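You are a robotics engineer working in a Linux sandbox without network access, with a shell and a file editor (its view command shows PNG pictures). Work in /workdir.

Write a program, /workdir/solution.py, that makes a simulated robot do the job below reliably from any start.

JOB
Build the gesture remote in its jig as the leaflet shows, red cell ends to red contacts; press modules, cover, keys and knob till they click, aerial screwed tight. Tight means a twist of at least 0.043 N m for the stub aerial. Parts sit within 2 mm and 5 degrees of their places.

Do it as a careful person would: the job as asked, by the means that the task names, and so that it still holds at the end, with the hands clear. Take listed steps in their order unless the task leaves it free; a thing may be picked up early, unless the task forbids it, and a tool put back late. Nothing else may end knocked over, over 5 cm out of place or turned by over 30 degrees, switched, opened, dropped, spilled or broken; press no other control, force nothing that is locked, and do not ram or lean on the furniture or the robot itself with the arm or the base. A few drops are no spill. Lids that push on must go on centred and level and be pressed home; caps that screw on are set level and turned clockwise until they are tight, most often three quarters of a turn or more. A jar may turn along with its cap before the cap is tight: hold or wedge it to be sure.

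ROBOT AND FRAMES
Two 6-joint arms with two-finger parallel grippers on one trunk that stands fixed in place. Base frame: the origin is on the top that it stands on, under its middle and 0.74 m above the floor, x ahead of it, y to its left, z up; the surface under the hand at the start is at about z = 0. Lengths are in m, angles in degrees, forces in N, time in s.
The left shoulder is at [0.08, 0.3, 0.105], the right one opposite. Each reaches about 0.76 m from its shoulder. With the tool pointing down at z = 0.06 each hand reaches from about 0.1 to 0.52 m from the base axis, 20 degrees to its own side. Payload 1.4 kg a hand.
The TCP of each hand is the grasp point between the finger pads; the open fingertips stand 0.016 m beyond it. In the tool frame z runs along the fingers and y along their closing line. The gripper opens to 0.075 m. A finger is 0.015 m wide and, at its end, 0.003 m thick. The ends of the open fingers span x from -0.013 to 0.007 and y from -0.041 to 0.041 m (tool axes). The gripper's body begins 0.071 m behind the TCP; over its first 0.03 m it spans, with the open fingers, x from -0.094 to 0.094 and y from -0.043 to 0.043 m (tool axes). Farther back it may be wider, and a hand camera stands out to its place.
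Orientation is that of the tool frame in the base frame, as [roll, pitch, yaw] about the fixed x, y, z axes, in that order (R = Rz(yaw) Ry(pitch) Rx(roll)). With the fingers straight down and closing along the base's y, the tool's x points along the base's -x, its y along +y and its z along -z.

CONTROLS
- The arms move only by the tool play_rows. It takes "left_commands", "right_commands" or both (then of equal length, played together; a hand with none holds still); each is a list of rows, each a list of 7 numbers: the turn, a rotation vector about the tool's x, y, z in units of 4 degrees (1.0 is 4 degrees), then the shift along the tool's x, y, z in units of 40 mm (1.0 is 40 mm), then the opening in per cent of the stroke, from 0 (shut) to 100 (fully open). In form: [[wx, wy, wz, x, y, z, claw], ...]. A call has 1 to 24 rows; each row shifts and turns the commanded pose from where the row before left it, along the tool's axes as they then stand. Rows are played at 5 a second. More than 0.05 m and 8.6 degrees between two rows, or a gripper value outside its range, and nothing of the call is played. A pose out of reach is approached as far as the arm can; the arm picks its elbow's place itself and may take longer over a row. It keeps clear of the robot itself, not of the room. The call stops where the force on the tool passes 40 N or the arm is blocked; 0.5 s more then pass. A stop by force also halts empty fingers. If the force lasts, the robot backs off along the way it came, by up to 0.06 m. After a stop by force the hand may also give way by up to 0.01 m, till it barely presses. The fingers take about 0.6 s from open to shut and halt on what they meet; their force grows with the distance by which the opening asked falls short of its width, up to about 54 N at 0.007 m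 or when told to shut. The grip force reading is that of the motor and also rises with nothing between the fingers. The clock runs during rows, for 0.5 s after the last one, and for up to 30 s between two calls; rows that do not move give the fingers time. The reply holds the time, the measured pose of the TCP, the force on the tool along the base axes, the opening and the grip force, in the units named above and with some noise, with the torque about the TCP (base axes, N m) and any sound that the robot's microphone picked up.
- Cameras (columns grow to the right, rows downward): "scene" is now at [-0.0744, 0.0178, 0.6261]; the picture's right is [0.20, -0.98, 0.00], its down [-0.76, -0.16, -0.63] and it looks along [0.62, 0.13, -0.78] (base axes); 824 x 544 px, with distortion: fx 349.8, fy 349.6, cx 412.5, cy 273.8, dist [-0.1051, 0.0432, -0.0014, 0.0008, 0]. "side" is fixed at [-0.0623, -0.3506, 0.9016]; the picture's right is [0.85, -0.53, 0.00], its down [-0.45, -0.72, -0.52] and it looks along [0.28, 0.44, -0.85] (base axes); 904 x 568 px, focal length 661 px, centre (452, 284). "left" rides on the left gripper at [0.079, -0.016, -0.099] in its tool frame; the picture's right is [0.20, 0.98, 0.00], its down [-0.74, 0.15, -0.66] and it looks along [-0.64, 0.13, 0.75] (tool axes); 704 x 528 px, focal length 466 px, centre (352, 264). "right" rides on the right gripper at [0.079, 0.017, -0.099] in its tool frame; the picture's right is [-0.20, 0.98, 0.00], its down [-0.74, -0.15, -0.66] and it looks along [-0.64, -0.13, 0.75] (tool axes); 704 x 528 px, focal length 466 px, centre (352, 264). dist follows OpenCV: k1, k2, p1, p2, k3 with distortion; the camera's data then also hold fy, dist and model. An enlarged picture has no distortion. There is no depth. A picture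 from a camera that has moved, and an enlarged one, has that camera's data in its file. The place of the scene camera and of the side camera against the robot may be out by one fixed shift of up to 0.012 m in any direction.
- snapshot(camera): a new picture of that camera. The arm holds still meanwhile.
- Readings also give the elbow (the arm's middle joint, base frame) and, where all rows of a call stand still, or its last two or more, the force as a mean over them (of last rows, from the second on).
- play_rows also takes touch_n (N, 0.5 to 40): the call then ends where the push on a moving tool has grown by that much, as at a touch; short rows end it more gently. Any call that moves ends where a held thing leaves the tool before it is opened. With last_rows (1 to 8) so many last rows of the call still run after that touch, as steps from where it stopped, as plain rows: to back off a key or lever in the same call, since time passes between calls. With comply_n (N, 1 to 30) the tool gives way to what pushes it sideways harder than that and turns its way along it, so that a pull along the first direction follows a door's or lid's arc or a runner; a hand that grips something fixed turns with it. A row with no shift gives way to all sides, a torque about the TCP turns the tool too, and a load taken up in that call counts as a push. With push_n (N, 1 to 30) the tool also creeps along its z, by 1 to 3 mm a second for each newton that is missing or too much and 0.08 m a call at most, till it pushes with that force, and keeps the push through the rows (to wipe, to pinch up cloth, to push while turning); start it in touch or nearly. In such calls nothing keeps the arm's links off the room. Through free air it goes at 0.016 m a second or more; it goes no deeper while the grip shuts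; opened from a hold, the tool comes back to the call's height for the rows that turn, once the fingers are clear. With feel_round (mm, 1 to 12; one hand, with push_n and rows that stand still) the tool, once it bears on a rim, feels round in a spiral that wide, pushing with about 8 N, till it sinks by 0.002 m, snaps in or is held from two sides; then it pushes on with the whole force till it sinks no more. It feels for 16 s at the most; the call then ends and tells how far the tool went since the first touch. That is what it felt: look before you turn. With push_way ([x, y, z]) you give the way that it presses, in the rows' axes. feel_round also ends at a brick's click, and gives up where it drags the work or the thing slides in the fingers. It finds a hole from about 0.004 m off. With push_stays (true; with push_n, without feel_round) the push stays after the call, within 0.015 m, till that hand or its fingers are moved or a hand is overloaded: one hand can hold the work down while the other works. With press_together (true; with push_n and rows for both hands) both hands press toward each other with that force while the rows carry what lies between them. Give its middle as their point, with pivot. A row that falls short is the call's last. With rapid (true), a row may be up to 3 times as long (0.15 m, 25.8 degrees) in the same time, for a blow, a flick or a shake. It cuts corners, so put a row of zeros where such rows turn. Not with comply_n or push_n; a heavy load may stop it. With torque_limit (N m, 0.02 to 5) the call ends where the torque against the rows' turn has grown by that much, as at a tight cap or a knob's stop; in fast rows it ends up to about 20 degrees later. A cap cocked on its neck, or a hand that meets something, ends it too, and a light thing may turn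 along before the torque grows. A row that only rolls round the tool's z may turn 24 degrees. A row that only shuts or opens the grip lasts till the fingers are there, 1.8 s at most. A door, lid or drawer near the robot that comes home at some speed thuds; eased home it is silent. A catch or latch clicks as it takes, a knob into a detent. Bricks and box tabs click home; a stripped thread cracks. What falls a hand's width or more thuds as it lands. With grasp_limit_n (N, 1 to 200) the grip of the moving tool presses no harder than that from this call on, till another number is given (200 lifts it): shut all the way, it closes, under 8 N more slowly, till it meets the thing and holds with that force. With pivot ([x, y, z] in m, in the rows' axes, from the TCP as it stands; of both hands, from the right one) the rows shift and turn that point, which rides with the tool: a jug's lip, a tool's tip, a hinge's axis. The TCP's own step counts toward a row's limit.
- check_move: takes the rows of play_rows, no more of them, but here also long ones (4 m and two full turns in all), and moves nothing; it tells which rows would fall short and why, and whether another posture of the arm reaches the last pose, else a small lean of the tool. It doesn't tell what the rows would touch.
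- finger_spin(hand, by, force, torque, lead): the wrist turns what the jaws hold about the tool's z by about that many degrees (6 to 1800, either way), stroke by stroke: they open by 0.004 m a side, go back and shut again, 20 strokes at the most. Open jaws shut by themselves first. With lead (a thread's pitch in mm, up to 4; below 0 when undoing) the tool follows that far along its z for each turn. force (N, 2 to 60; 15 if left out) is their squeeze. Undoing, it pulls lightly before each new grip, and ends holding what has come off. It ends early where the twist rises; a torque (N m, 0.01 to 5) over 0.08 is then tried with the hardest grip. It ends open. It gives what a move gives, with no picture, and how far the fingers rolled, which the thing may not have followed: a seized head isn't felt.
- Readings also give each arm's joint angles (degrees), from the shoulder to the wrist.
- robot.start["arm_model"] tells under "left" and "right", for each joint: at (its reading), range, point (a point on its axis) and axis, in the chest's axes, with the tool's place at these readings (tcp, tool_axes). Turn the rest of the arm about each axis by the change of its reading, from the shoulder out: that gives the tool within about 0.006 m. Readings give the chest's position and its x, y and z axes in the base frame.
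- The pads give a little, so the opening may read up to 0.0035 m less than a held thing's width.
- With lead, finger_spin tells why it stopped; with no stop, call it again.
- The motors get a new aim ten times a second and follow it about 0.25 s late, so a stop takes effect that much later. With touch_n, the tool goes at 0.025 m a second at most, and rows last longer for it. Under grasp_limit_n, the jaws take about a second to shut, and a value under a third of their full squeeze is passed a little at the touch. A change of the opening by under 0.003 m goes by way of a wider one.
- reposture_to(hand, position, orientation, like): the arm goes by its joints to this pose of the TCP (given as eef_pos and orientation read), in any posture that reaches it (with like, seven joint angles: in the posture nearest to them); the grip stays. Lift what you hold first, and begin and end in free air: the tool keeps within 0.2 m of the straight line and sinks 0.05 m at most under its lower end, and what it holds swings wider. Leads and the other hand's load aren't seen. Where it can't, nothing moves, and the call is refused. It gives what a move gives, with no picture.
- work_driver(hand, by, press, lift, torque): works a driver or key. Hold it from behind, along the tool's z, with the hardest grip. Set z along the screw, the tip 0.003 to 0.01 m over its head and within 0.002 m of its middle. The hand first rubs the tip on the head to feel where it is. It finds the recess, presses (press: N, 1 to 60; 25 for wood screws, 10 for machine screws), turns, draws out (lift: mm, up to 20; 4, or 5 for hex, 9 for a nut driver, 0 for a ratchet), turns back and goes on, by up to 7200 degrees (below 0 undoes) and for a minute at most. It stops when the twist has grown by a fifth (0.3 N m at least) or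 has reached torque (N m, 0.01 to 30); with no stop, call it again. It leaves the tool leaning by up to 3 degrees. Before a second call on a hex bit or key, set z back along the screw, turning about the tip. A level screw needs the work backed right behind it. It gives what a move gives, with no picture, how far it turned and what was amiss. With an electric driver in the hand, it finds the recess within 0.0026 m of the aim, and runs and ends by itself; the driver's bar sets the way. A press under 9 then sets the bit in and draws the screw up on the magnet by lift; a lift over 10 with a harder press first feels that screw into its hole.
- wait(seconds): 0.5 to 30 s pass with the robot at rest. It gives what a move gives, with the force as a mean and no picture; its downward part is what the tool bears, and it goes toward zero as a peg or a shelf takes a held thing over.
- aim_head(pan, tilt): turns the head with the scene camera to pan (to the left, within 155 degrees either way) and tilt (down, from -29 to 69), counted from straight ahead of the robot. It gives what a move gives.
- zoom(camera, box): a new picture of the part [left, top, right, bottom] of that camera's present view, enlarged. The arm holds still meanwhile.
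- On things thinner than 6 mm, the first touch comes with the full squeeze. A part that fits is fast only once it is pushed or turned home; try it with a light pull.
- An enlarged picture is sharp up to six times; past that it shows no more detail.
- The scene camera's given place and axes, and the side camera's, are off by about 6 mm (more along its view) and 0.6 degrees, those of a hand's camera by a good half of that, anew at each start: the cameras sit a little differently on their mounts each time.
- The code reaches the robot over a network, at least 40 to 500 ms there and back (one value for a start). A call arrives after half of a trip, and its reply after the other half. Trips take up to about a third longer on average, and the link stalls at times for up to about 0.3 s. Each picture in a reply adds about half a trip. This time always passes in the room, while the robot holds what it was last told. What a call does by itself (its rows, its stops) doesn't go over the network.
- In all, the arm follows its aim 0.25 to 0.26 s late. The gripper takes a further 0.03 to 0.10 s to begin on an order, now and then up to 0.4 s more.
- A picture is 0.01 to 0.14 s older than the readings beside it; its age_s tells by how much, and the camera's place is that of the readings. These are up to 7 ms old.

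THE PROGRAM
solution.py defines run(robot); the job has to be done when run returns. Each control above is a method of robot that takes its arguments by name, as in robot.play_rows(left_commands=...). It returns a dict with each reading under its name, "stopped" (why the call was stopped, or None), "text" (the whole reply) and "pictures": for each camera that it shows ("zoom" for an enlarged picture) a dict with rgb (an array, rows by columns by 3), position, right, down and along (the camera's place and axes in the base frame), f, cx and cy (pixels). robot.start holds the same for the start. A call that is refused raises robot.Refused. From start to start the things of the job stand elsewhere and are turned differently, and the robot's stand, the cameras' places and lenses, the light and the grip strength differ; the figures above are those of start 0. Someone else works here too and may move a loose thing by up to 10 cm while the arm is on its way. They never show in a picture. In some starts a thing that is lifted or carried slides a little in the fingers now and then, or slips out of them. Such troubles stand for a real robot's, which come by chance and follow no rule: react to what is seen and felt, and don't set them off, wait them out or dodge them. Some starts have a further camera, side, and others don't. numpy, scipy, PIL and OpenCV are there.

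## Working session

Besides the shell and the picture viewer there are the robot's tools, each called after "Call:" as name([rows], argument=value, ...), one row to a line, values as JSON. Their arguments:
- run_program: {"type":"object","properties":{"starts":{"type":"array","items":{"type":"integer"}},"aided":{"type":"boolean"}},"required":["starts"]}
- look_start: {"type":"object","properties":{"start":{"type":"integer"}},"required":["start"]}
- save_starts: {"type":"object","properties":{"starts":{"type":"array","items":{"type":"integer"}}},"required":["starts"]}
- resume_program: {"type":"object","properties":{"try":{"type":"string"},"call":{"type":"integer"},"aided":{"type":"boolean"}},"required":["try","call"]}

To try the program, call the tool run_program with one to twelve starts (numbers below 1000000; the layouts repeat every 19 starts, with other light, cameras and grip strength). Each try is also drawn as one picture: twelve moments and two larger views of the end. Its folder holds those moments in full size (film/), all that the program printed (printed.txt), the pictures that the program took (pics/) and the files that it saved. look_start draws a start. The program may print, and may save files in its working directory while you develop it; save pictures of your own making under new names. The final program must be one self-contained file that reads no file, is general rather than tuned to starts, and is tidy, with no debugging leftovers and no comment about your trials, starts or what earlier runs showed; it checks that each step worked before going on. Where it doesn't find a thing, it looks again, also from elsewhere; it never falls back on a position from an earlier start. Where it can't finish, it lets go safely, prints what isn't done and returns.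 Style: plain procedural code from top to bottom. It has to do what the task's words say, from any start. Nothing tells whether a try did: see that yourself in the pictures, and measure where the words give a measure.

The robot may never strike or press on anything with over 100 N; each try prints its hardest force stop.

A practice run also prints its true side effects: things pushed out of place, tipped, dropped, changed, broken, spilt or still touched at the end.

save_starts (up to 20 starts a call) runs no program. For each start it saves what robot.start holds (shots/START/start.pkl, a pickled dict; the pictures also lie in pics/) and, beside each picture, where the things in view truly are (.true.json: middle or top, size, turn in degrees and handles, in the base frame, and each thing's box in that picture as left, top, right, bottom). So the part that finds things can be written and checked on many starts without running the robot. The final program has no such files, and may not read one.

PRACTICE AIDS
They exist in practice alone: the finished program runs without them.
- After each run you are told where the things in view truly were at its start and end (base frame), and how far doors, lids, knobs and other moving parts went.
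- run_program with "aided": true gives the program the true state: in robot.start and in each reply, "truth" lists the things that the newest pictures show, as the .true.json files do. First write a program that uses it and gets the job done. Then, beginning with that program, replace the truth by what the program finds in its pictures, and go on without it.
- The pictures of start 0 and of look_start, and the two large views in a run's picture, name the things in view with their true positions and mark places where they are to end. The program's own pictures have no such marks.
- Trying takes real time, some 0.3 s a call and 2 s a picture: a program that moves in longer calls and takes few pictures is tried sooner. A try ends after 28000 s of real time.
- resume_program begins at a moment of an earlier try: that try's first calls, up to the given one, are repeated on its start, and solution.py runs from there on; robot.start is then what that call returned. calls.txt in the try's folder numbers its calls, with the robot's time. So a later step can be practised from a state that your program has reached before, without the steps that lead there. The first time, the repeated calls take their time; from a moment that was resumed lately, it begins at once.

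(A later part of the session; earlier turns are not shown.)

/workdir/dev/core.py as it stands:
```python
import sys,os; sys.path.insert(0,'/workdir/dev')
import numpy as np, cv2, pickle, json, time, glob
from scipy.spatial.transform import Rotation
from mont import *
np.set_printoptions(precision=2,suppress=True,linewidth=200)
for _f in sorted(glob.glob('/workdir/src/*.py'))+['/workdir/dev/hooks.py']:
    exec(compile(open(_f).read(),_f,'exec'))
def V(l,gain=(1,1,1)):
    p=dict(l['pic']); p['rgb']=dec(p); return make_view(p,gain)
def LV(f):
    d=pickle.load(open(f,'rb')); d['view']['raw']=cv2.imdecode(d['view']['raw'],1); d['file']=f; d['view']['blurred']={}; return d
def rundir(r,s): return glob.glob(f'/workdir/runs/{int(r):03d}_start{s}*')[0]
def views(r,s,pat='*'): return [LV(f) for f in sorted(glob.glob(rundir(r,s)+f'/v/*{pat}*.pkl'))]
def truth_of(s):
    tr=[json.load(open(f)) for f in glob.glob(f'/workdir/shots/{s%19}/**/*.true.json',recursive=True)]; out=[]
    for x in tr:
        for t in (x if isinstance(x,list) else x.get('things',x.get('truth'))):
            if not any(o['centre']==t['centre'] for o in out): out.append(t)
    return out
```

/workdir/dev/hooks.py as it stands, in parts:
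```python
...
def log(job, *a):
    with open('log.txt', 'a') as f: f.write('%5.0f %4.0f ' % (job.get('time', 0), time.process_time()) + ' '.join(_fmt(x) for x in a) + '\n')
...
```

```bash
cd /workdir; python dev/cells.py 027 | tail -60 | cut -c1-170
```

```text
00   688 5 l t 1 |  0.3  0.3  4.6 |  3.6 -0.5  3.0 |  3.6 -0.5  3.0 | 5.0 |  0.7  0.6  6.7 5.5 -4.1 -0.7 no 
00   796 6 l t 1 | -0.1 -0.0  5.7 |  6.4  0.2  1.5 |  6.4  0.2  1.5 | 5.0 | -0.7 -0.4 -0.2 0.4 -4.2 0.2 OK 
00   843 7 l t 9 | -0.4  0.4  6.5 | -2.8  0.8  3.4 | -2.8  0.8  3.4 | 5.0 |  1.5 -0.1  2.1 -13.7 1.0 -0.4 no 
00   967 9 l t 1 | -0.0  0.2  4.9 | -2.4  0.7  2.7 | -2.4  0.7  2.7 | 5.0 |  3.0  0.7  3.4 -14.3 11.5 -1.8 OK 
00  1127 14 r t10 |  0.2 -0.1  4.4 | -4.3  0.1 -0.1 | -4.3  0.1 -0.1 | 2.0 | -0.9  0.3 -0.9 0.5 -8.3 0.7 OK 
01   190 0 l t 0 | -0.5 -0.1  4.5 | -4.4  0.5  1.0 | -4.4  0.5  1.0 | 2.0 |  0.0 -0.3 -0.1 0.5 -1.1 -0.1 OK 
01   227 1 l t14 |  0.0  0.0  6.1 |  4.4  0.3  0.2 |  4.4  0.3  0.2 | 5.0 |  0.2 -0.3  0.5 2.0 1.1 -0.1 OK 
01   306 2 l t 1 | -0.7  0.5  5.9 | -2.8  1.3  4.1 | -2.8  1.3  4.1 | 5.0 |  2.2 -0.3  3.8 -14.7 -2.7 -0.1 no 
01   377 4 l t 2 |  0.5  0.6  6.5 | -2.4  1.3  3.6 | -2.4  1.3  3.6 | 5.0 |  3.6  0.1  3.5 -15.2 -5.6 0.6 no 
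01   478 6 l t 0 | -0.9 -0.1  5.2 | -3.6  0.6  2.2 | -3.6  0.6  2.2 | 5.0 |  0.8  0.6 -0.9 0.4 10.2 0.2 OK 
02   143 0 l t 2 | -0.1  0.2  5.6 | -2.7  1.0  3.4 | -2.7  1.0  3.4 | 5.0 |  3.0  0.0  5.9 -16.7 1.6 0.9 no 
02   173 0 l t19 |  0.2  0.7  5.2 | -1.5  1.2  3.0 | -1.5  1.2  3.0 | 5.0 |  3.8  0.2  3.4 -16.0 0.8 0.2 no 
02   203 0 l t17 | -0.0  0.2  5.7 | -2.4  0.9  3.3 | -2.4  0.9  3.3 | 5.0 |  1.2 -0.3  3.3 -14.1 -4.9 0.2 no 
02   238 0 l t15 | -0.8 -0.6  3.8 |  6.1  0.4  1.3 |  6.1  0.4  1.3 | 5.0 | -0.1 -0.4 -0.8 -0.0 13.2 0.1 OK 
02   274 1 l t17 | -0.2 -0.4  5.3 | -3.3  0.8  3.7 | -3.3  0.8  3.7 | 5.0 |  2.3 -0.4  4.4 -13.9 -3.9 -1.0 no 
02   333 1 l t 9 |  0.0 -0.2  4.0 | -4.8 -0.0  1.1 | -4.8 -0.0  1.1 | 5.0 |  0.3  0.3 -0.1 -1.9 11.5 -0.4 OK 
02   482 4 l t 1 | -0.3 -0.7  5.5 | -2.7  0.2  3.4 | -2.7  0.2  3.4 | 5.0 |  2.9 -0.3  3.6 -15.5 -4.0 -1.2 no 
02   660 6 l t15 | -0.2  0.6  6.3 | -2.6  1.7  3.8 | -2.6  1.7  3.8 | 5.0 |  3.6 -0.1  4.0 -15.8 0.6 0.6 no 
02   747 8 l t 0 | -0.7 -0.7  5.2 | -3.1  0.8  3.7 | -3.1  0.8  3.7 | 5.0 |  3.4 -0.2  3.8 -15.9 -2.7 -0.2 no 
02   829 10 l t15 | -0.5 -0.5  5.7 | -2.4  0.3  4.0 | -2.4  0.3  4.0 | 5.0 |  3.9 -0.3  4.2 -15.8 1.0 -0.3 no 
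05   168 0 r t10 | -0.3  0.1  4.6 | -6.7 -0.4  3.1 | -6.7 -0.4  3.1 | 5.0 | -0.1 -0.3 -0.8 -0.1 9.2 -0.1 OK 
05   214 1 l t10 | -0.6 -0.8  2.7 |  7.6  1.5  4.2 |  7.6  1.5  4.2 | 5.0 |  0.2 -0.0 -1.1 -0.7 6.4 0.4 OK 
06   134 0 r t 1 | -0.0  0.9  5.5 | -5.7 -0.5  0.7 | -5.7 -0.5  0.7 | 2.0 |  0.6  0.3 -0.2 -5.6 2.4 0.8 OK 
06   177 1 r t15 | -0.5 -0.5  4.9 |  3.8  0.7  2.3 |  3.8  0.7  2.3 | 5.0 | -0.4 -0.4 -0.4 -0.0 -2.1 0.1 OK 
06   267 2 r t 0 |  0.6  0.7  4.6 | -3.6 -0.2  2.9 | -3.6 -0.2  2.9 | 5.0 |  2.5 -0.4  3.6 -15.0 1.8 0.5 no 
06   365 4 r t 1 | -0.2 -0.0  5.2 | -5.8 -0.4 -0.2 | -5.8 -0.4 -0.2 | 2.0 |  0.5 -0.1 -0.4 0.7 -2.0 -0.2 OK 
07   170 0 r t 9 |  0.3  0.7  5.4 | -3.0  0.3  2.8 | -3.0  0.3  2.8 | 5.0 |  0.4  1.3  6.0 -7.9 2.1 2.4 no 
07   205 0 r t 6 |  0.3 -0.6  5.9 | -1.8 -1.1  3.3 | -1.8 -1.1  3.3 | 5.0 | -0.0  1.1  6.2 -9.8 -1.8 4.7 no 
07   278 0 r t 3 |  0.5  0.5  3.7 |  4.2 -0.6  1.6 |  4.2 -0.6  1.6 | 5.0 | -0.6 -0.5 -0.3 -0.2 -1.7 -0.1 OK 
07   326 1 l t 1 |  0.4  0.3  5.8 | -4.9  0.5  1.1 | -4.9  0.5  1.1 | 2.0 |  0.7  0.7 -0.8 -0.1 11.9 0.0 OK 
07   477 4 r t11 |  0.0 -0.8  4.8 | -5.8  0.0  0.7 | -5.8  0.0  0.7 | 2.0 | -1.3 -0.6 -0.6 3.2 3.7 0.7 OK 
10   140 0 l t12 |  0.5  0.2  5.3 | -4.5  0.9  0.7 | -4.5  0.9  0.7 | 5.0 |  0.2 -0.5 -0.6 0.1 -5.2 0.1 OK 
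10   172 1 l t 9 | -0.3 -0.7  3.6 |  6.1 -0.1  0.5 |  6.1 -0.1  0.5 | 5.0 | -0.0 -0.4 -0.8 -0.2 6.3 0.5 OK 
10   219 2 r t 9 |  1.5 -0.6  3.8 | -6.0  0.1  1.2 | -6.0  0.1  1.2 | 5.0 |  0.5 -0.3  0.1 -0.5 1.6 -0.1 OK 
11   169 0 l t12 | -0.2 -0.7  5.5 | -4.3  1.0  1.7 | -4.3  1.0  1.7 | 5.0 |  0.9 -0.1 -1.2 -0.2 8.1 -0.1 OK 
11   221 1 r t 1 | -0.0  0.3  4.6 |  4.9  0.4  0.0 |  4.9  0.4  0.0 | 5.0 | -0.6 -0.0 -0.4 2.4 -6.2 0.5 OK 
11   260 2 r t10 | -0.2 -0.1  5.6 | -2.0 -1.5  3.1 | -2.0 -1.5  3.1 | 5.0 |  0.2 -0.1  5.2 -8.3 2.0 0.9 no 
11   380 4 l t 1 | -0.4  0.5  4.8 | -2.7  1.1  2.5 | -2.7  1.1  2.5 | 5.0 |  1.7 -0.4  4.0 -13.7 -7.1 0.9 no 
11   479 6 l t 0 |  0.4 -0.4  4.8 | -4.9  0.8  0.5 | -4.9  0.8  0.5 | 2.0 |  0.5 -0.4 -0.8 -2.3 10.2 -0.2 OK 
12   136 0 r t 9 | -0.1  0.1  4.3 | -2.3 -1.2  3.1 | -2.3 -1.2  3.1 | 5.0 |  0.9  0.7  5.0 -14.3 -1.2 1.0 no 
12   170 0 r t 5 | -0.0 -0.4  5.2 | -2.1 -1.2  3.0 | -2.1 -1.2  3.0 | 5.0 | -0.1  0.8  6.4 -8.4 6.0 2.1 no 
12   221 0 l t16 | -0.2  0.1  6.0 | -4.3  0.6  1.6 | -4.3  0.6  1.6 | 2.0 |  0.6 -0.1 -0.9 -0.2 -3.0 0.5 OK 
12   288 2 l t30 | -0.6  0.1  3.7 |  8.2  2.1  1.5 |  8.2  2.1  1.5 | 5.0 |  0.8 -0.3 -1.3 -0.1 -2.4 0.2 OK 
12   338 3 l t15 |  0.1  0.1  2.7 | -4.4 -0.2  1.9 | -4.4 -0.2  1.9 | 5.0 |  0.5  0.5 -0.1 0.7 -0.4 0.1 OK 
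95   159 0 l t 1 |  0.2  0.5  4.5 | -3.1  0.4  2.7 | -3.1  0.4  2.7 | 5.0 |  0.2 -0.3  4.5 -12.9 0.2 -0.3 no 
95   198 0 l t12 | -1.0 -1.0  5.3 | -6.1  0.7  1.0 | -6.1  0.7  1.0 | 2.0 |  0.5 -0.2  3.7 -8.4 2.7 1.4 no 
95   243 0 l t 8 | -0.4  0.8  4.0 | -6.2  0.7  1.0 | -6.2  0.7  1.0 | 5.0 |  0.2 -0.6 -0.4 0.2 2.1 0.1 OK 
95   290 2 l t 1 | -0.4 -0.1  4.8 |  6.2  2.1  1.9 |  6.2  2.1  1.9 | 5.0 | -0.5 -0.4 -0.4 0.4 -3.8 0.0 OK 
95   334 3 l t 9 | -1.0 -0.3  5.2 | -6.1  0.0  0.1 | -6.1  0.0  0.1 | 2.0 |  0.4 -0.5 -0.7 -2.6 -3.8 0.2 OK 
96   171 0 l t 1 | -0.0  0.3  5.4 | -2.0  0.4  3.4 | -2.0  0.4  3.4 | 5.0 |  2.4 -0.4  6.2 -16.7 -3.2 -1.1 no 
96   199 0 l t15 |  0.1 -0.2  5.6 | -3.0  1.0  4.0 | -3.0  1.0  4.0 | 5.0 |  3.1 -0.6  6.8 -16.7 -11.8 2.0 no 
96   245 0 r t15 | -0.4  0.3  5.2 | -5.3  0.7  2.6 | -5.3  0.7  2.6 | 5.0 | -1.4 -0.5 -1.0 0.8 -2.0 0.2 OK 
96   304 2 l t15 |  0.1  0.4  4.4 |  5.6 -0.5  0.4 |  5.6 -0.5  0.4 | 5.0 | -0.4  0.4 -0.1 0.6 -0.6 0.2 OK 
96   411 3 l t13 | -0.3 -0.7  4.5 | -2.0  0.2  3.3 | -2.0  0.2  3.3 | 5.0 |  2.1 -0.1  2.8 -14.2 -3.5 -1.7 no 
96   479 5 l t 1 |  0.7  0.7  6.5 | -1.8  0.2  3.5 | -1.8  0.2  3.5 | 5.0 |  1.1 -0.4  7.3 -11.4 -7.6 1.1 no 
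96   582 7 l t 1 | -0.6 -0.4  5.5 | -2.7  0.9  3.8 | -2.7  0.9  3.8 | 5.0 |  1.7 -0.2  4.5 -13.0 -3.5 0.3 no 
96   667 9 r t 9 | -0.1  0.2  4.8 | -4.5  0.7  1.1 | -4.5  0.7  1.1 | 2.5 |  0.2 -0.3 -0.9 0.1 -2.9 0.2 OK 
98   159 0 l t 9 | -0.5  0.5  4.3 | -4.1  0.5  0.6 | -4.1  0.5  0.6 | 5.0 |  0.4 -0.4 -0.1 -2.3 -5.1 -0.4 OK 
98   204 1 l t 6 |  0.1  0.3  5.4 |  5.8 -0.0  0.4 |  5.8 -0.0  0.4 | 5.0 |  0.1  0.6 -0.9 0.2 -4.0 -0.0 OK 
98   245 2 l t 9 |  0.3  0.5  5.6 | -5.8  0.7 -1.3 | -5.8  0.7 -1.3 | 2.0 |  0.5  0.5  0.0 -0.4 -0.0 0.0 OK 
```

```bash
cd /workdir; sed -n 1,83p src/15_things.py | cut -c1-190; sed -n '/^def settle/,/^def lift/p' src/45_motion.py; cat lg; cat dev/x_cell.py
```

```text
# ---------------------------------------------------------------- the things of the job
# The remote's own frame has x to the right and y away, as in the leaflet, and begins under the tray's middle.

COLOURS = {
    'mat': (92, 121, 105), 'wood': (168, 141, 108), 'rim': (135, 100, 62), 'jig': (174, 149, 110),
    'tray': (190, 188, 185), 'board': (26, 88, 44), 'cover': (52, 53, 58), 'black': (27, 26, 27),
    'finger': (50, 49, 46), 'grey': (115, 122, 122), 'brass': (110, 100, 25), 'white': (232, 230, 228),
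    'red': (160, 32, 26), 'orange': (200, 92, 16), 'yellow': (212, 170, 14), 'green': (46, 128, 60),
    'blue': (38, 76, 158), 'purple': (98, 55, 149), 'any': (np.nan,) * 3,
}
MATT = ('mat', 'wood', 'rim', 'jig')
MAT_TOP = 18 * MM
TABLE_ENDS = (-680, 612)
CELL_ROWS = {28: 1, 0: -1, -28: 1}
PINS = [(-68, 36), (68, -20)]
KEYS = {'blue': (-8, -4), 'purple': (22, -4), 'yellow': (52, -4), 'green': (-8, -33), 'red': (22, -33), 'white': (52, -33)}
KNOB, STUD, BUZZER = (-60, -20), (69, 34), (-33, -20)
TRAY_FLOOR, TRAY_RIM, BOARD_SEAT, COVER_SEAT, COVER_HEIGHT = 3.4, 17.5, 18.9, 13.6, 26

TABLE = [box('wood', 0, 0, -60, -18, 2400, 2400)]
MAT = [box('mat', 0, 15, -0.05, 0, 680, 320), box('rim', 0, 15, -18, -0.05, 680, 320)]
PEGS = [box('jig', x, y + dy, 0, 4.5, 5.5, 3.5) for x in (-170, -130) for y in (-38, -74, -110) for dy in (-8.5, 8.5)]
RAILS = [box('jig', x, 90, 0, 10, 8, 70) for x in (-255, -175)]
LEAFLET = [box('any', 0, 288 + rise / 3, -18, rise + 20, 2400, 200) for rise in range(-18, 260, 20)]
WALL = [box('any', TABLE_ENDS[0] - 200, 0, -18, 1000, 400, 2400)]
JIG = walls('jig', 0, 0, 0, 8.8, 184.7, 120.8, 7.2)
TRAY = [box('tray', 0, 0, 0, TRAY_FLOOR, 160.8, 96.8)] + walls('tray', 0, 0, 0, TRAY_RIM, 168, 104, 3.6)
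TRAY_INSIDE = (
    [cone('tray', x, y, TRAY_FLOOR, BOARD_SEAT, 7, sides=12)
     for x, y in [(68, 36), (-68, -36), (40, 0), (-40, 0), (0, 42), (0, -42)]]
    + [cone('tray', x, y, z0, z1, across, sides=12)
       for x, y in PINS for z0, z1, across in [(TRAY_FLOOR, BOARD_SEAT, 10), (BOARD_SEAT, 25, 4.2)]]
    + [box('red' if end == red else 'black', 27 * end, y, TRAY_FLOOR, 14.7, 2.9, 16)
       for y, red in CELL_ROWS.items() for end in (-1, 1)]
    + [box('tray', x, y + dy, TRAY_FLOOR, 10.5, 6, 3.3) for y in CELL_ROWS for x in (-20, 20) for dy in (-8.85, 8.85)]
    + [box('red', 11 * red, y, TRAY_FLOOR, TRAY_FLOOR + 0.1, *size)
       for y, red in CELL_ROWS.items() for size in [(6.4, 1.2), (1.2, 6.4)]])
STEMS = ([cone('grey', x, y, 21, 27, 4.4, sides=12) for x, y in KEYS.values()]
         + [cone('any', *KNOB, 21, 29, 5.8, sides=12), cone('brass', *STUD, 21, 29, 4.8, sides=12)])
BOARD = ([box('board', 0, 0, 0, 1.6, 152, 88)] + [cone('any', x, y, 1.6, 1.65, 5.1, sides=12) for x, y in PINS]
         + [solid for x, y in KEYS.values()
            for solid in (box('black', x, y, 1.6, 11, 12, 12), cone('grey', x, y, 11, 21, 8, sides=12))]
         + [box('any', *KNOB, 1.6, 9.6, 14, 14), cone('any', *KNOB, 9.6, 21, 8.2, sides=12),
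            cone('any', *STUD, 1.6, 21, 8, sides=12), box('black', *BUZZER, 1.6, 7.4, 6, 6)]
         + [box('black', x, y, 1.6, 7.4, wide, 3.6) for x, y, wide in [(-45, 30, 12), (0, 28, 30), (43, 30, 16)]]
         + [box('black', -48, 4, 1.6, 3, 14, 9), box('black', -28, 6, 1.6, 3, 7, 5)] + STEMS)
COVER = ([box('cover', 0, 0, 0, COVER_HEIGHT, 168, 104)] + walls('cover', 0, 28, COVER_HEIGHT, 36, 60, 36, 3)
         + [cone('any', x, y, COVER_HEIGHT, COVER_HEIGHT + 0.05, 10) for x, y in list(KEYS.values()) + [KNOB, STUD]]
         + [box('any', 0, 28, COVER_HEIGHT, COVER_HEIGHT + 0.05, 46, 22)])
CELL = set_at(pose(R=turn(ASIDE, 90)), [cone(colour, 0, 0, *sizes, sides=24) for colour, *sizes in [
    ('any', -24.9, -24.8, 10.6), ('black', -24.8, 9.7, 13.95), ('red', 9.7, 23, 13.95), ('any', 23, 23.1, 10.6), ('any', 23.1, 25.1, 5)]])
AERIAL = [cone('brass', 0, 0, 0, 9, 12.8, sides=24), cone('black', 0, 0, 9, 32, 13, sides=24),
          cone('black', 0, 0, 32, 78, 13, 9.1, sides=24), cone('black', 0, 0, 78, 81, 9.1, 6.3, sides=24)]
BUZZER_BODY = (walls('black', 0, 0, 0, 7, 12.7, 12.7, 2)
               + [cone('black', 0, 0, 7, 14.4, 16, sides=24), cone('grey', 0, 0, 14.4, 14.45, 3)])


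def module_body(colour, plate, socket, body, top, chip_colour, chip):
    return (walls('black', 0, 0, 0, 7.2, *socket, 2) + [box(colour, 0, 0, 7.2, 8.4, *plate), box(colour, 0, 0, 8.4, top, *body),
                                                        box(chip_colour, 0, 0, top, top + chip[2], *chip[:2])])


def cap_body(colour, across, shoulder, top, across_top):
    return [cone('any', 0, 0, -0.05, 0, 7), cone(colour, 0, 0, 0, shoulder, across, sides=32),
            cone(colour, 0, 0, shoulder, top, across, across_top, sides=32)]


def finger_solids(opening):
    """Both fingers in the tool frame, from rings of z, least x, most x, inner y and outer y."""
    rings = [(15.5, -4, 7, 0, 2), (6, -12.8, 6.9, -0.1, 4.2), (-10, -27, 7.1, 0.5, 6.4), (-35, -48.8, 7.6, 2, 16),
             (-57.5, -74, 8, 3, 25.3)]
    solids = []
    for side in (-1, 1):
        outlines = [np.array([[x, side * (opening / MM / 2 + y), z] for x, y in [(x1, y0), (x0, y0), (x0, y1), (x1, y1)]])
                    for z, x0, x1, y0, y1 in rings]
        solids += [('finger', upper, lower) for lower, upper in zip(outlines, outlines[1:])]
    return solids


PALM = [box('finger', -38, 0, -85, -57, 94, 130)]
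FINGERTIP = 15.5 * MM


def settle(job, arm, T, within=0.6, tries=3):
    """Correct the hand till it stands within so many mm of a pose."""
    for _ in range(tries):
        mm, degrees = apart(hand_pose(arm), T)
        if mm < within and degrees < 1.5 * within:
            break
        glide(job, arm, T, still=2)


def miss(arm, T):
    """How far the fingertips, or what they hold, are from where the tool pose T would have them, in mm."""
    tip = FINGERTIP * UP if arm['held'] is None else arm['in hand'][:3, 3]
    return (carry(hand_pose(arm), tip) - carry(T, tip)) / MM


def sink(job, arm, T, rises, square_within=0.5):
    """Come down on a pose by way of these heights in mm, mending at each what the joints' friction left of the last step.

    The wrist has the most play, so it is left alone while it is nearly square. False if the hand came down on something.
    """
    least = np.inf
    for rise in rises:
        aim, now = shifted(T, rise * MM * UP), hand_pose(arm)
        if miss(arm, aim)[2] > 0:
            glide(job, arm, shifted(now, -miss(arm, aim) * MM) if apart(aim, now)[1] < square_within else aim, stride=0.012)
            log(job, '   sink', rise, miss(arm, T), (difference(hand_pose(arm), T) * DEV_UNITS)[3:], 'F', arm['borne'])  #DEV
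            least = min(least, arm['borne'])
            if arm['borne'] > least + 9 or miss(arm, aim)[2] > 10:
                return False
    return True


def set_opening(arm, width):
    arm['claw'] = float(np.clip(width / 0.075 * 100, 0, 100))


def lifted(arm, q, floor, pull):
#!/bin/bash
# lg RUN START [tail n] [pattern]
grep -v '  search\|  view' $(ls -d /workdir/runs/$(printf %03d $1)_start$2 /workdir/runs/$(printf %03d $1)_start$2_* 2>/dev/null | head -1)/log.txt | grep -E "${4:-.}" | tail -${3:-40} | cut -c1-${W:-190}
def peek(job, arm, part, tag):
    goal = goal_of(job, part)
    view = take_view(job, arm['side'], goal[:3, 3], 0.075); log_view(job, tag, view, [(part['shape'], goal)])
    ts = [t for t in job['robot'].last.get('truth', []) if tname(t) == part['name']]
    B = job['bench'][:3, :3].T
    if ts:
        t = min(ts, key=lambda t: np.linalg.norm(t['centre'] - goal[:3, 3]))
        E = hand_pose(arm) @ arm['in hand']
        log(job, 'PEEK', tag, 'true', B @ (np.array(t['centre']) - goal[:3, 3]) / MM, 'yaw', t['yaw'], 'tilt', t['tilt'], 'believed', B @ (E[:3, 3] - goal[:3, 3]) / MM, angle_between(E[:3, 0], UP) - 90)
def lower_cell(job, arm, T):
    part = arm['held']
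    redward, tipped_in = goal_of(job, arm['held'])[:3, 0], dipped(job, arm['held'], T)
    peek(job, arm, part, 'before')
    sink(job, arm, tipped_in, (13, 10, 7, 4.5))
    peek(job, arm, part, 'dipped')
    for along in (3.5, 6):
        glide(job, arm, shifted(tipped_in, (4 * UP - along * redward) * MM), stride=0.003)
    peek(job, arm, part, 'drawn')
    glide(job, arm, shifted(T, (min(miss(arm, T) @ redward, 0) * redward + UP) * MM), stride=0.002)
    peek(job, arm, part, 'levelled')
    for _ in range(2):
        if miss(arm, T)[2] > 0.8:
            glide(job, arm, shifted(hand_pose(arm), -miss(arm, T)[2] * MM * UP), stride=0.003)
    peek(job, arm, part, 'lowered')
def run(robot):
    job, like = restore(robot, '/workdir/runs/025_start78/cp/0110_over_cell.pkl')
    arm = next(a for a in job['arms'] if a['held'] is not None); part = arm['held']
    enter(job, arm, like)
    set_opening(arm, 0.024); arm['held'] = None
    play(job, arm, [], 2)
    peek(job, arm, part, 'opened')
    lift(job, arm, 0.03)
    peek(job, arm, part, 'lifted')
```

```bash
cd /workdir; ./lg 27 101 900 'plan|DONE|NOT YET|ERR|placed|pushed|pressed|grip|in hand|felt|lowered|remote' | awk '$1>=540 && $1<=1000' | cut -c1-150 | grep -v 'remote' | head -120
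```

```text
  544   77 lowered board [-0.3 2.0 4.3]
  561   77 felt board [-0.4 3.0 4.5] False time: 560.9 left_eef_pos: [0.3381, 0.0381, 0.064] left_orientation: [178.5, -3.8, 85.4] left_wrist_force: [
  562   78 in hand board 0.39 [-0.3 0.1 0.3 -0.6 -2.0 -0.0] w 40.30 [39.3 39.3 38.9 28.5 28.5 18.4 13.5 15.0]
  569   80 in hand board 0.40 [-0.1 0.1 0.2 -0.1 -0.1 0.1] w 40.30 [40.0 41.4 40.9 40.5 22.2 24.2 10.6 10.3]
  576   80 lowered board [0.0 3.8 4.9]
  592   80 felt board [2.3 4.8 3.8] False time: 592.5 left_eef_pos: [0.3419, 0.0405, 0.0637] left_orientation: [-179.5, -5.4, 86.0] left_wrist_force: 
  594   80 in hand board 0.46 [-0.3 0.2 -0.0 -0.3 -0.8 0.2] w 40.30 []
  598   81 in hand board 0.37 [-0.0 -0.0 0.0 -0.0 -0.1 0.0] w 40.30 [37.5 37.9 37.0 37.4 16.9 17.6 9.5 10.4]
  604   81 lowered board [-0.3 -1.6 1.7]
  606   81 pushed 4 [0.4 -1.6 -1.5] False
  609   81 placed board [68.9 51.0 49.9] 0.40 [-0.1 -0.6 -0.9 0.5 -1.3 0.1] off 1.24
  609   81 DONE board fast False off 1.24
  609   82 plan screen module right 5.20 False tilt 9.93 425.09 86.34  (to [135.0 80.0 6.9] 0.00)
  622   83 plan screen module right 4.36 False tilt 10.09 5.48 0.36  (to [135.0 80.0 6.9] 0.00)
  631   84 grip 28.00 27.10 [0.0 -0.5 -0.7] gap 5.00
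  639   84 in hand screen module 0.42 [0.2 -0.1 0.0 0.9 0.8 -0.2] w 27.10 [41.6 41.7 42.3 24.7 20.4 18.9 17.3 12.3]
  646   85 plan screen module left 0.80 True tilt 0.82 546.56 36.72  
  665   85 plan screen module left 0.02 True tilt 0.45 4.63 1.43  
  673   85 grip 28.00 27.10 [0.0 -1.0 -0.1] gap 5.00
  684   86 in hand screen module 0.44 [0.1 -0.1 -0.2 1.0 0.1 -0.1] w 27.10 [44.2 43.8 43.7 39.8 17.9 22.5 16.7 7.9]
  690   87 in hand screen module 0.49 [0.2 -0.1 -0.2 0.3 0.1 0.0] w 27.10 []
  695   87 lowered screen module [-0.5 -0.1 2.7]
  697   87 pushed 7 [-0.5 0.3 1.0] True
  700   87 placed screen module [101.2 98.7 98.5] 0.55 [-0.1 -0.6 1.0 -0.7 -0.3 -0.2] off 1.20
  700   87 DONE screen module fast True off 1.20
  700   87 plan tilt module left 0.81 True tilt 3.00 245.02 106.47  
  709   88 plan tilt module left 0.03 True tilt 2.39 2.47 1.41  
  717   88 grip 18.00 17.40 [0.7 0.2 0.1] gap 5.00
  724   88 in hand tilt module 0.47 [0.7 0.3 -0.8 -1.4 -1.5 0.0] w 17.40 []
  730   88 in hand tilt module 0.51 [0.2 0.2 -0.3 -1.3 -0.2 -0.7] w 17.40 []
  735   89 lowered tilt module [-0.3 0.2 3.6]
  737   89 pushed 7 [-0.0 0.8 2.1] False
  739   89 pushed 11 [0.3 1.2 -0.9] True
  742   89 placed tilt module [96.1 91.2 90.9] 0.53 [0.2 0.2 -0.4 0.6 -0.3 -1.3] off 0.62
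  742   89 DONE tilt module fast True off 0.62
  825  101 plan radio module right 24.19 False tilt 22.47 118.91 81.01  (to [255.0 -55.0 27.7] 110.00)
  834  102 plan radio module right 23.37 False tilt 21.92 3.00 1.02  (to [255.0 -55.0 27.7] 110.00)
  843  102 grip 26.00 25.20 [1.7 0.1 0.8] gap 5.00
  854  102 in hand radio module 0.27 [-0.3 -1.1 4.0 -0.8 -16.5 0.2] w 25.20 [20.4 18.4 23.7 21.8 26.6 35.1 14.2 34.4]
  861  103 plan radio module right 15.96 False tilt 20.06 12.63 177.13  (to [150.0 35.0 8.0] 65.00)
  874  104 plan radio module right 11.59 False tilt 32.85 1.78 175.18  (to [150.0 35.0 8.2] 20.00)
  884  105 plan radio module right 12.95 False tilt 33.33 4.16 1.01  (to [150.0 35.0 9.2] 20.00)
  891  105 ERR 603 the fingers did not get round the radio module 
  891  106 plan radio module right 15.46 False tilt 33.33 7.61 1.26  (to [150.0 35.0 9.2] 20.00)
  894  107 plan radio module right 16.17 False tilt 13.13 4.01 175.96  (to [150.0 35.0 8.0] 65.00)
  903  108 plan radio module right 15.69 False tilt 12.90 4.07 1.34  (to [150.0 35.0 8.0] 65.00)
  912  108 grip 26.00 25.00 [-0.4 0.1 -0.6] gap 5.00
  923  108 in hand radio module 0.57 [-0.8 -0.1 -0.7 -0.4 -0.5 0.1] w 25.00 []
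  930  108 plan buzzer left 0.57 True tilt 0.40 317.91 16.27  
  945  109 plan buzzer left 0.01 True tilt 0.24 3.72 0.79  
  953  109 grip 16.00 15.80 [0.3 0.0 -0.0] gap 5.00
  960  110 in hand buzzer 0.14 [2.2 -1.9 2.3 0.6 -3.1 0.9] w 15.80 [13.7 7.8 8.5 18.8 10.1 7.1 10.7 8.6]
  965  110 in hand buzzer 0.56 [-1.1 -0.0 -0.8 -0.3 -0.2 -1.2] w 15.80 []
  970  110 lowered buzzer [-0.9 -0.9 0.6]
  972  111 placed buzzer [75.7 66.3 66.4] 0.54 [0.2 -0.1 -0.2 -0.2 0.1 0.8] off 0.29
  972  111 DONE buzzer fast True off 0.29
  972  112 plan radio module right 6.97 False tilt 33.24 696.42 87.09  (to [150.0 -25.0 7.5] 10.00)
  991  113 plan radio module right 6.03 False tilt 32.53 6.30 0.99  (to [150.0 -25.0 7.2] 5.00)
 1000  113 grip 26.00 25.00 [1.8 0.2 0.2] gap 5.00
```

```bash
cd /workdir; ./lg 27 101 1500 'plan|DONE|NOT YET|ERR|placed|pushed|pressed|grip|in hand|felt|lowered|remote|aimed|over' | awk '$1>1000 && $1<=1500' | cut -c1-150 | head -100
```

```text
 1006  113 in hand radio module 0.49 [0.8 0.2 -1.3 -1.3 0.0 0.8] w 25.00 []
 1014  114 plan radio module right 0.85 True tilt 11.09 8.31 97.07  
 1020  114 plan radio module right 0.35 True tilt 10.42 5.26 1.01  
 1027  114 grip 18.00 17.00 [-0.5 0.7 0.8] gap 3.50
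 1034  114 checkpoint 698 over radio module
 1034  115 remote 0.35 [-0.1 0.1 0.0 0.0 0.0 0.0]
 1034  115 in hand radio module 0.44 [1.0 0.0 -1.1 -0.8 1.0 -0.3] w 17.00 [43.5 43.5 25.6 41.1 30.0 37.7 29.0 21.1]
 1034  115 aimed 0.65 1.34
 1040  115 remote 0.35 [-0.1 0.2 -0.0 0.0 0.1 0.0]
 1040  116 in hand radio module 0.36 [-0.2 0.1 0.1 -0.3 -0.4 -0.2] w 17.00 [35.9 34.9 35.2 36.4 31.6 33.1 28.4 17.9]
 1040  116 aimed 0.62 1.41
 1043  116 over radio module [-0.7 -1.1 5.8]
 1045  116 lowered radio module [0.1 -0.5 4.1]
 1047  116 pushed 7 [0.4 -0.3 3.8] False
 1049  116 pushed 11 [0.3 -0.4 2.8] False
 1051  116 pushed 16 [0.3 -0.8 1.4] False
 1056  116 remote 0.37 [-0.0 -0.1 -0.0 0.0 0.0 -0.0]
 1056  116 placed radio module [40.3 40.2 39.1] 0.25 [0.6 1.0 1.2 5.3 0.3 -4.5] off 2.92
 1066  116 pressed 10 [5.3 3.6 -0.4] False
 1068  116 pressed 18 [13.8 4.5 -18.9] True
 1071  117 remote 0.14 [-0.2 0.0 -0.0 -0.0 0.0 -0.0]
 1071  117 placed radio module [8.3 10.8 8.2] 0.10 [1.3 0.4 3.7 -5.1 3.5 0.9] off 5.15
 1071  117 DONE radio module fast True off inf
 1071  117 plan cover right 2.21 True tilt 19.85 247.70 179.10  
 1081  118 look cover (0.78 0.84) [-0.8 -3.7 -2.2] 0.70 14.94
 1081  118 plan cover right 1.88 True tilt 20.69 2.90 1.09  
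 1089  118 grip 36.00 35.30 [-0.6 0.7 -0.7] gap 5.00
 1102  118 checkpoint 748 over cover
 1102  118 remote 0.00 [0.0 0.0 0.0 0.0 0.0 0.0]
 1102  118 in hand cover 0.65 [-0.5 0.1 1.0 0.0 -0.4 -0.1] w 35.30 []
 1102  118 aimed 1.10 0.43
 1108  118 remote 0.00 [0.0 0.0 0.0 0.0 0.0 0.0]
 1108  118 in hand cover 0.66 [-0.0 0.0 -0.0 0.0 0.0 0.0] w 35.30 []
 1108  118 aimed 1.11 0.43
 1112  118 lowered cover [-1.5 1.5 9.2]
 1114  118 pushed 7 [-1.5 2.0 11.2] False
 1116  118 pushed 11 [-1.7 2.1 10.2] False
 1118  118 pushed 16 [-1.8 2.3 10.1] False
 1122  119 remote 0.09 [0.0 0.3 0.1 -0.0 0.0 -0.1]
 1122  119 placed cover [55.0 54.9 70.2] 0.32 [-3.0 2.9 7.5 0.9 2.2 1.2] off 9.67
 1122  119 NOT YET cover fast False off 9.67
 1122  119 checkpoint 767 after cover
 1122  120 plan cover left 4.37 False tilt 9.33 564.75 153.75  (to [135.0 5.0 18.0] 0.00)
 1138  120 look cover (0.68 0.83) [2.5 -0.5 2.2] 4.93 34.62
 1138  121 plan cover left 3.76 False tilt 12.56 5.34 4.09  (to [135.0 5.0 18.0] 0.00)
 1147  121 grip 36.00 35.50 [-1.0 -0.2 -0.2] gap 5.00
 1153  121 in hand cover 0.56 [-1.9 -0.3 -0.2 0.4 -0.2 -0.9] w 35.50 []
 1160  121 look cover (0.67 0.84) [1.0 2.2 -1.9] 0.13 -1.72
 1160  121 checkpoint 791 after cover
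 1168  122 remote 0.57 [-0.0 0.1 0.0 -0.0 -0.1 0.0]
 1168  122 placed board [38.3 42.8 31.0] 0.15 [-4.1 2.0 1.9 1.1 2.6 1.5] off 6.03
 1168  122 NOT YET board fast False off inf
 1168  123 plan board left 3.98 False tilt 2.80 6.17 2.94  (to [360.0 350.0 32.5] 0.00)
 1171  123 plan board left 3.80 False tilt 0.68 5.34 4.68  (to [360.0 350.0 32.5] 0.00)
 1180  123 ERR 804 the fingers did not get round the board 
 1180  124 remote 0.56 [0.6 0.0 -0.0 0.0 -0.1 -0.0]
 1180  124 placed board [37.1 44.4 31.8] 0.17 [-4.2 2.1 1.7 1.0 2.7 2.0] off 6.95
 1180  124 NOT YET board fast False off inf
 1180  125 plan board right 4.73 False tilt 11.40 754.65 167.84  (to [255.0 -160.0 32.5] 0.00)
 1198  126 plan board right 3.95 False tilt 9.80 1.90 4.57  (to [255.0 -160.0 32.5] 0.00)
 1208  126 grip 41.00 40.10 [-0.5 -0.1 0.2] gap 5.00
 1214  127 in hand board 0.28 [1.6 -0.3 0.8 0.8 0.1 0.4] w 40.10 [27.7 27.0 23.7 19.7 20.4 13.6 14.3 10.7]
 1244  128 remote 0.65 [0.1 -0.0 -0.0 0.0 -0.0 -0.0]
 1244  129 placed cell [114.0 101.6 78.2 104.7 95.6 76.2] 0.69 [-0.1 -0.3 -0.4 -0.1 2.6 0.1] off 0.24
 1244  129 DONE cell fast False off 0.24
 1247  129 remote 0.62 [0.1 -0.0 0.0 0.0 -0.0 -0.0]
 1247  129 placed cell [110.7 89.1 74.7 83.0 81.6 82.9] 0.65 [0.2 -0.2 -0.8 0.1 14.2 0.2] off 0.33
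 1247  129 DONE cell fast False off 0.33
 1251  130 remote 0.47 [0.1 -0.0 -0.0 -0.0 -0.1 -0.0]
 1251  130 placed cell [108.0 89.1 77.6 91.7 90.9 79.0] 0.62 [0.5 -0.9 -0.8 0.6 13.6 0.2] off 0.69
 1251  130 DONE cell fast False off 0.69
 1251  130 plan board right 1.14 True tilt 10.91 538.77 143.81  
 1267  131 plan board right 0.36 True tilt 11.19 6.58 0.67  
 1274  131 ERR 861 the fingers did not get round the board 
 1274  131 plan board right 1.12 True tilt 9.80 22.35 89.48  
 1280  132 plan board right 0.62 True tilt 9.45 2.36 0.84  
 1289  132 grip 41.00 40.10 [0.1 0.5 -1.0] gap 5.00
 1294  132 checkpoint 874 over board
 1294  132 remote 0.50 [0.2 0.1 -0.1 -0.0 -0.0 -0.1]
 1294  133 in hand board 0.30 [-0.1 -0.1 0.6 0.1 0.2 -0.0] w 40.10 [30.1 31.1 27.4 21.2 22.4 19.1 18.5 12.3]
 1294  133 aimed 0.54 0.23
 1300  134 remote 0.50 [0.1 0.1 -0.0 -0.0 -0.0 0.0]
 1300  135 in hand board 0.28 [0.0 -0.1 0.0 0.1 0.1 -0.0] w 40.10 [27.6 28.7 24.1 19.1 19.4 14.7 12.4 12.9]
 1300  135 aimed 0.51 0.37
 1307  135 over board [0.0 0.7 8.0]
 1309  135 lowered board [0.2 0.5 4.8]
 1326  135 felt board [-3.3 4.6 5.2] False time: 1326.0 left_eef_pos: [0.1882, 0.5888, 0.1995] left_orientation: [177.8, 14.1, -118.8] left_wrist_forc
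 1327  135 remote 0.45 [-0.1 0.0 0.0 0.0 -0.0 0.1]
 1327  137 in hand board 0.30 [0.5 -0.2 -0.1 0.2 0.6 0.6] w 40.10 [30.5 30.0 27.3 24.6 21.7 16.8 19.7 13.9]
 1327  137 aimed 0.76 1.09
 1334  137 remote 0.47 [0.1 0.1 -0.1 0.0 -0.0 -0.1]
 1334  139 in hand board 0.28 [-0.0 -0.0 -0.1 0.2 0.0 -0.1] w 40.10 [28.3 28.4 24.5 20.1 20.4 15.9 15.6 12.6]
 1334  139 aimed 0.76 1.19
 1340  139 over board [-0.1 0.4 7.1]
 1342  139 lowered board [-0.4 -0.3 1.6]
 1344  139 pushed 4 [-0.1 -0.5 1.5] False
 1348  139 remote 0.56 [0.2 -0.1 -0.0 0.0 -0.1 -0.0]
 1348  139 placed board [58.1 52.6 38.3] 0.33 [0.5 1.0 -0.4 -0.3 -2.0 -0.1] off 1.85
 1348  139 DONE board fast False off 1.85
 1348  139 plan cover left 1.12 True tilt 10.13 604.72 155.14  
```

```bash
cd /workdir; ls runs/027_start101/ | head -20; ls runs/027_start101/*/ | grep -E '^0*(11[3-7]|6[89][0-9]|7[0-2][0-9])' | head -40; cat dev/show.py | head -30; grep -n "fast" src/45_motion.py src/50_views.py
```

```text
calls.txt
cp
end_truth.json
end_zoom.jpg
film
film.png
log.txt
printed.txt
solution.py
v
0684_after_radio_module.pkl
0698_over_radio_module.pkl
1145_after_red_key.pkl
1166_over_white_key.pkl
113_look_screen_module.pkl
114_aim.pkl
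115_hand_screen_module.pkl
116_aim.pkl
117_hand_screen_module.pkl
# usage: show.py run start n1,n2,.. [cols] [width]
from core import *
r,s=sys.argv[1:3]; ims=[];lab=[]
for n in sys.argv[3].split(','):
    for f in sorted(glob.glob(rundir(r,s)+('/v/%03d_*'%int(n) if n.isdigit() else f'/v/*{n}*'))):
        d=LV(f); ims.append(overlay(d['view'],d['things'])); lab.append(os.path.basename(f)[:-4])
mont(ims,cols=int(sys.argv[4]) if len(sys.argv)>4 else 3,w=int(sys.argv[5]) if len(sys.argv)>5 else 520,labels=lab)
src/45_motion.py:9:        job['at work']['fast'] = True
```

```bash
cd /workdir; ls runs/027_start101/v | grep radio; sed -n 1,30p src/45_motion.py; grep -n "^7[01][0-9]\|^72[0-9]" runs/027_start101/calls.txt | cut -c1-100 | head -5
```

```text
154_look_radio_module.pkl
155_hand_radio_module.pkl
156_look_radio_module.pkl
157_look_radio_module.pkl
158_look_radio_module.pkl
159_look_radio_module.pkl
160_look_radio_module.pkl
161_hand_radio_module.pkl
162_look_radio_module.pkl
170_look_radio_module.pkl
171_hand_radio_module.pkl
172_look_radio_module.pkl
173_look_radio_module.pkl
175_hand_radio_module.pkl
177_hand_radio_module.pkl
179_placed_radio_module.pkl
181_placed_radio_module.pkl
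# ---------------------------------------------------------------- moving

def note_reply(job, reply):
    for arm in job['arms']:
        if arm['side'] + '_eef_pos' in reply:
            arm['read'], arm['opening'] = reading(reply, arm['side']), reply[arm['side'] + '_grip_width']
            arm['borne'], arm['twist'] = reply[arm['side'] + '_wrist_force'][2], -arm['read'][:3, 2] @ reply[arm['side'] + '_torque']
    if any(sound in str(reply.get('heard')) for sound in ('snap', 'click')) and job['at work']['kind'] in CLICKING:
        job['at work']['fast'] = True
    log_reply(job, reply)  #DEV
    return reply


def command_for(arm, T):
    """The pose to ask for, so that the tool truly gets to T."""
    q = joints_to_reach(arm, inverse(arm['fix']) @ T)
    if np.isnan(q).any():
        raise RuntimeError('a pose is out of reach')
    return forward(arm, q)


def rows_through(arm, commands, stride=0.04):
    rows = []
    for A, B in zip([arm['read']] + list(commands), commands):
        step, (mm, degrees) = difference(B, A), apart(B, A)
        count = int(max(mm * MM / stride, degrees / 8)) + 1
        stations = [nudged(A, step * k / count) for k in range(count + 1)]
        for first, second in zip(stations, stations[1:]):
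            D = inverse(first) @ second
            rows.append(np.r_[np.degrees(rotation_vector(D[:3, :3])) / 4, D[:3, 3] / 0.04])
700:700 1034.3 s zoom
701:701 1036.1 s play_rows
702:702 1037.2 s play_rows
703:703 1038.2 s play_rows
704:704 1039.2 s play_rows
```

```bash
cd /workdir; python dev/show.py 27 101 172,173,175,177,179,181 3 520; ./lg 27 101 2000 'reply' | awk '$1>1040 && $1<1072' | cut -c1-200
```

```text
 1068  116   reply 726  {'heard': 'snap'} F [0.6 0.4 -0.5] [2.2 2.1 16.4]
```

View /tmp/a.png

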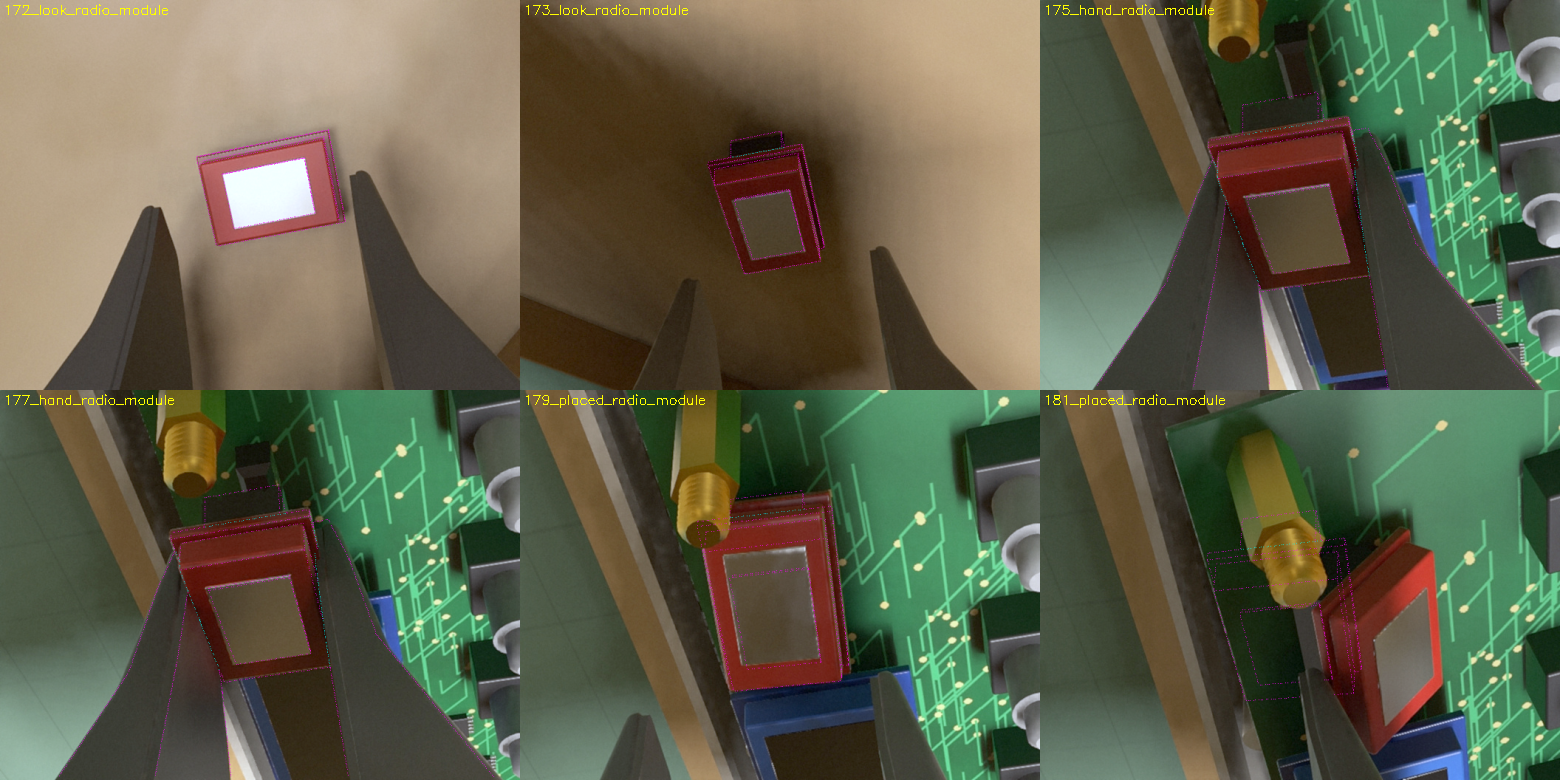

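```bash
cd /workdir; cat > dev/clicks.py <<'EOF'
import sys,glob,re,collections
import numpy as np
offs=collections.defaultdict(list); first=collections.Counter()
for r in sys.argv[1:]:
  for f in sorted(glob.glob('runs/%03d_start*/log.txt'%int(r))):
    seq=[]; name=None
    for l in open(f):
        w=l.split()
        if len(w)<3: continue
        if w[2]=='lowered': name=l.split('lowered ')[1].split(' [')[0]; seq.append('L%s'%re.findall(r'(-?[\d.]+)\]',l)[0])
        elif w[2]=='felt': seq.append('F'+('!' if 'True' in l.split('time')[0] else ''))
        elif w[2] in('pushed','pressed'): seq.append(w[2][1]+w[3]+('!' if w[-1]=='True' else ''))
        elif w[2]=='placed': last=re.findall(r'\] ([\d.]+) \[',l)[0]
        elif w[2] in('DONE','NOT'):
            k=[x for x in ('cell','board','module','buzzer','cover','key','knob','aerial') if x in l][0]
            if k not in('cell','board','aerial'):
                s=' '.join(seq)
                if 'fast True' in l: offs[k].append((float(w[-1]),float(last)))
                if 'u16' in s or 'r10' in s or 'F' in s or s.count('L')>1: print(f[5:17],w[0],name,s,w[2],w[-1])
                else: first[k,seq[-1][:3] if seq and seq[-1][0]=='u' else 'L']+=1
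            seq=[]
print(sorted(first.items()))
for k,v in offs.items():
    v=np.array(v); print(k,len(v),'worst off',np.sort(v[:,0])[-6:],'least share',np.sort(v[:,1])[:6])
EOF
python dev/clicks.py 24 25 27
```

```text
024_start58/ 849 cover L2.1 u7 u11 u16 DONE 0.76
024_start58/ 1128 green key L3.7 L-0.2 u7! DONE 0.10
024_start64/ 644 screen module L4.6 L0.7 DONE 0.90
024_start64/ 862 cover L3.5 u7 u11 u16 r10 r18 r26 DONE 0.44
024_start64/ 1198 green key L3.6 L3.4 L3.5 L2.8 u7! DONE 0.36
025_start78/ 968 cover L2.1 u7 u11 u16 r10! DONE 0.46
025_start79/ 385 tilt module L1.9 u7 u11 u16 NOT inf
025_start79/ 425 tilt module L0.4 u7 u11 u16 NOT inf
025_start79/ 694 buzzer L4.5 F L5.1 F L1.4 u7 u11 u16 NOT inf
025_start79/ 902 radio module L3.8 u7 u11 u16 NOT inf
025_start79/ 992 tilt module L-0.2 u7 u11 u16 r10 r18 r26 NOT inf
025_start79/ 1094 tilt module L4.0 u7 u11 u16 r10 r18 r26 NOT inf
025_start79/ 1429 tilt module L2.0 u7 u11 u16 NOT inf
025_start80/ 1081 cover L2.9 u7 u11 u16 r10 r18 r26 r10 r18 r26 r10 r18 r26 NOT 2.86
025_start80/ 1109 cover r10 r18 r26 DONE 0.98
025_start81/ 490 screen module L5.3 F L1.7 DONE 0.98
025_start81/ 829 cover L1.8 u7 u11 u16 DONE 0.70
025_start87/ 532 cover L1.3 u7 u11 u16 r10 r18! DONE 0.80
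025_start89/ 596 cover L4.6 u7 u11 u16 r10 r18 r26 DONE 1.58
025_start90/ 741 cover L3.2 u7 u11 u16 r10! DONE 0.53
025_start92/ 737 tilt module L3.7 u7 u11 u16 r10 r18 r26! DONE 0.81
025_start92/ 794 radio module L1.2 u7 u11 u16 NOT inf
025_start92/ 897 radio module L2.6 u7 u11 u16 r10! DONE 1.25
025_start94/ 626 cover L3.6 u7 u11 u16! DONE 0.78
027_start100 1295 screen module L5.3 F L1.6 DONE 0.60
027_start100 1583 cover L2.9 u7 u11 u16 DONE 0.54
027_start101 1071 radio module L4.1 u7 u11 u16 r10 r18! DONE inf
027_start101 1122 cover L9.2 u7 u11 u16 NOT 9.67
027_start101 1402 cover L1.3 u7 u11 u16 DONE 0.53
027_start106 673 cover L2.5 u7 u11 u16 r10 r18 r26 r10 r18 r26 r10 r18 r26 NOT 1.73
027_start106 720 cover r10 r18 r26 r10 r18! DONE 0.55
027_start107 617 screen module L4.7 F! DONE 1.06
027_start107 780 cover L-1.1 u7 u11 u16 DONE 3.35
027_start107 1101 green key L4.4 F L1.2 u7 u11! DONE 0.40
027_start110 554 cover L3.5 u7 u11 u16 r10 r18 r26 r10 r18 r26 r10 r18 r26 NOT 3.27
027_start110 600 cover r10 r18 r26 r10 r18 r26 DONE 0.62
027_start112 812 cover L3.3 u7 u11 u16 NOT inf
027_start95/ 782 blue key L3.4 F L1.5 u7! DONE 0.43
027_start98/ 393 tilt module L4.2 u7 u11 u16 r10! DONE 0.35
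027_start98/ 730 cover L3.2 u7 u11 u16! DONE 0.75
[(('buzzer', 'L'), 8), (('buzzer', 'u7!'), 16), (('cover', 'L'), 1), (('cover', 'u7!'), 7), (('key', 'L'), 2), (('key', 'u11'), 56), (('key', 'u7!'), 70), (('knob', 'L'), 20), (('knob', 'u7!'), 2), (('module', 'L'), 7), (('module', 'u11'), 36), (('module', 'u7!'), 25)]
module 69 worst off [1.3  1.37 1.68 1.99 2.33  inf] least share [0.1  0.35 0.35 0.35 0.37 0.38]
buzzer 23 worst off [0.5  0.53 0.58 1.01 1.09  inf] least share [0.21 0.42 0.43 0.47 0.48 0.48]
cover 22 worst off [0.8  0.82 0.98 1.   1.58 3.35] least share [0.6  0.64 0.66 0.66 0.66 0.66]
key 132 worst off [0.87 0.89 0.91 0.93 1.01 1.12] least share [0.36 0.45 0.5  0.52 0.52 0.52]
knob 22 worst off [0.69 0.74 0.79 0.85 0.86 1.11] least share [0.42 0.42 0.42 0.47 0.53 0.54]
```

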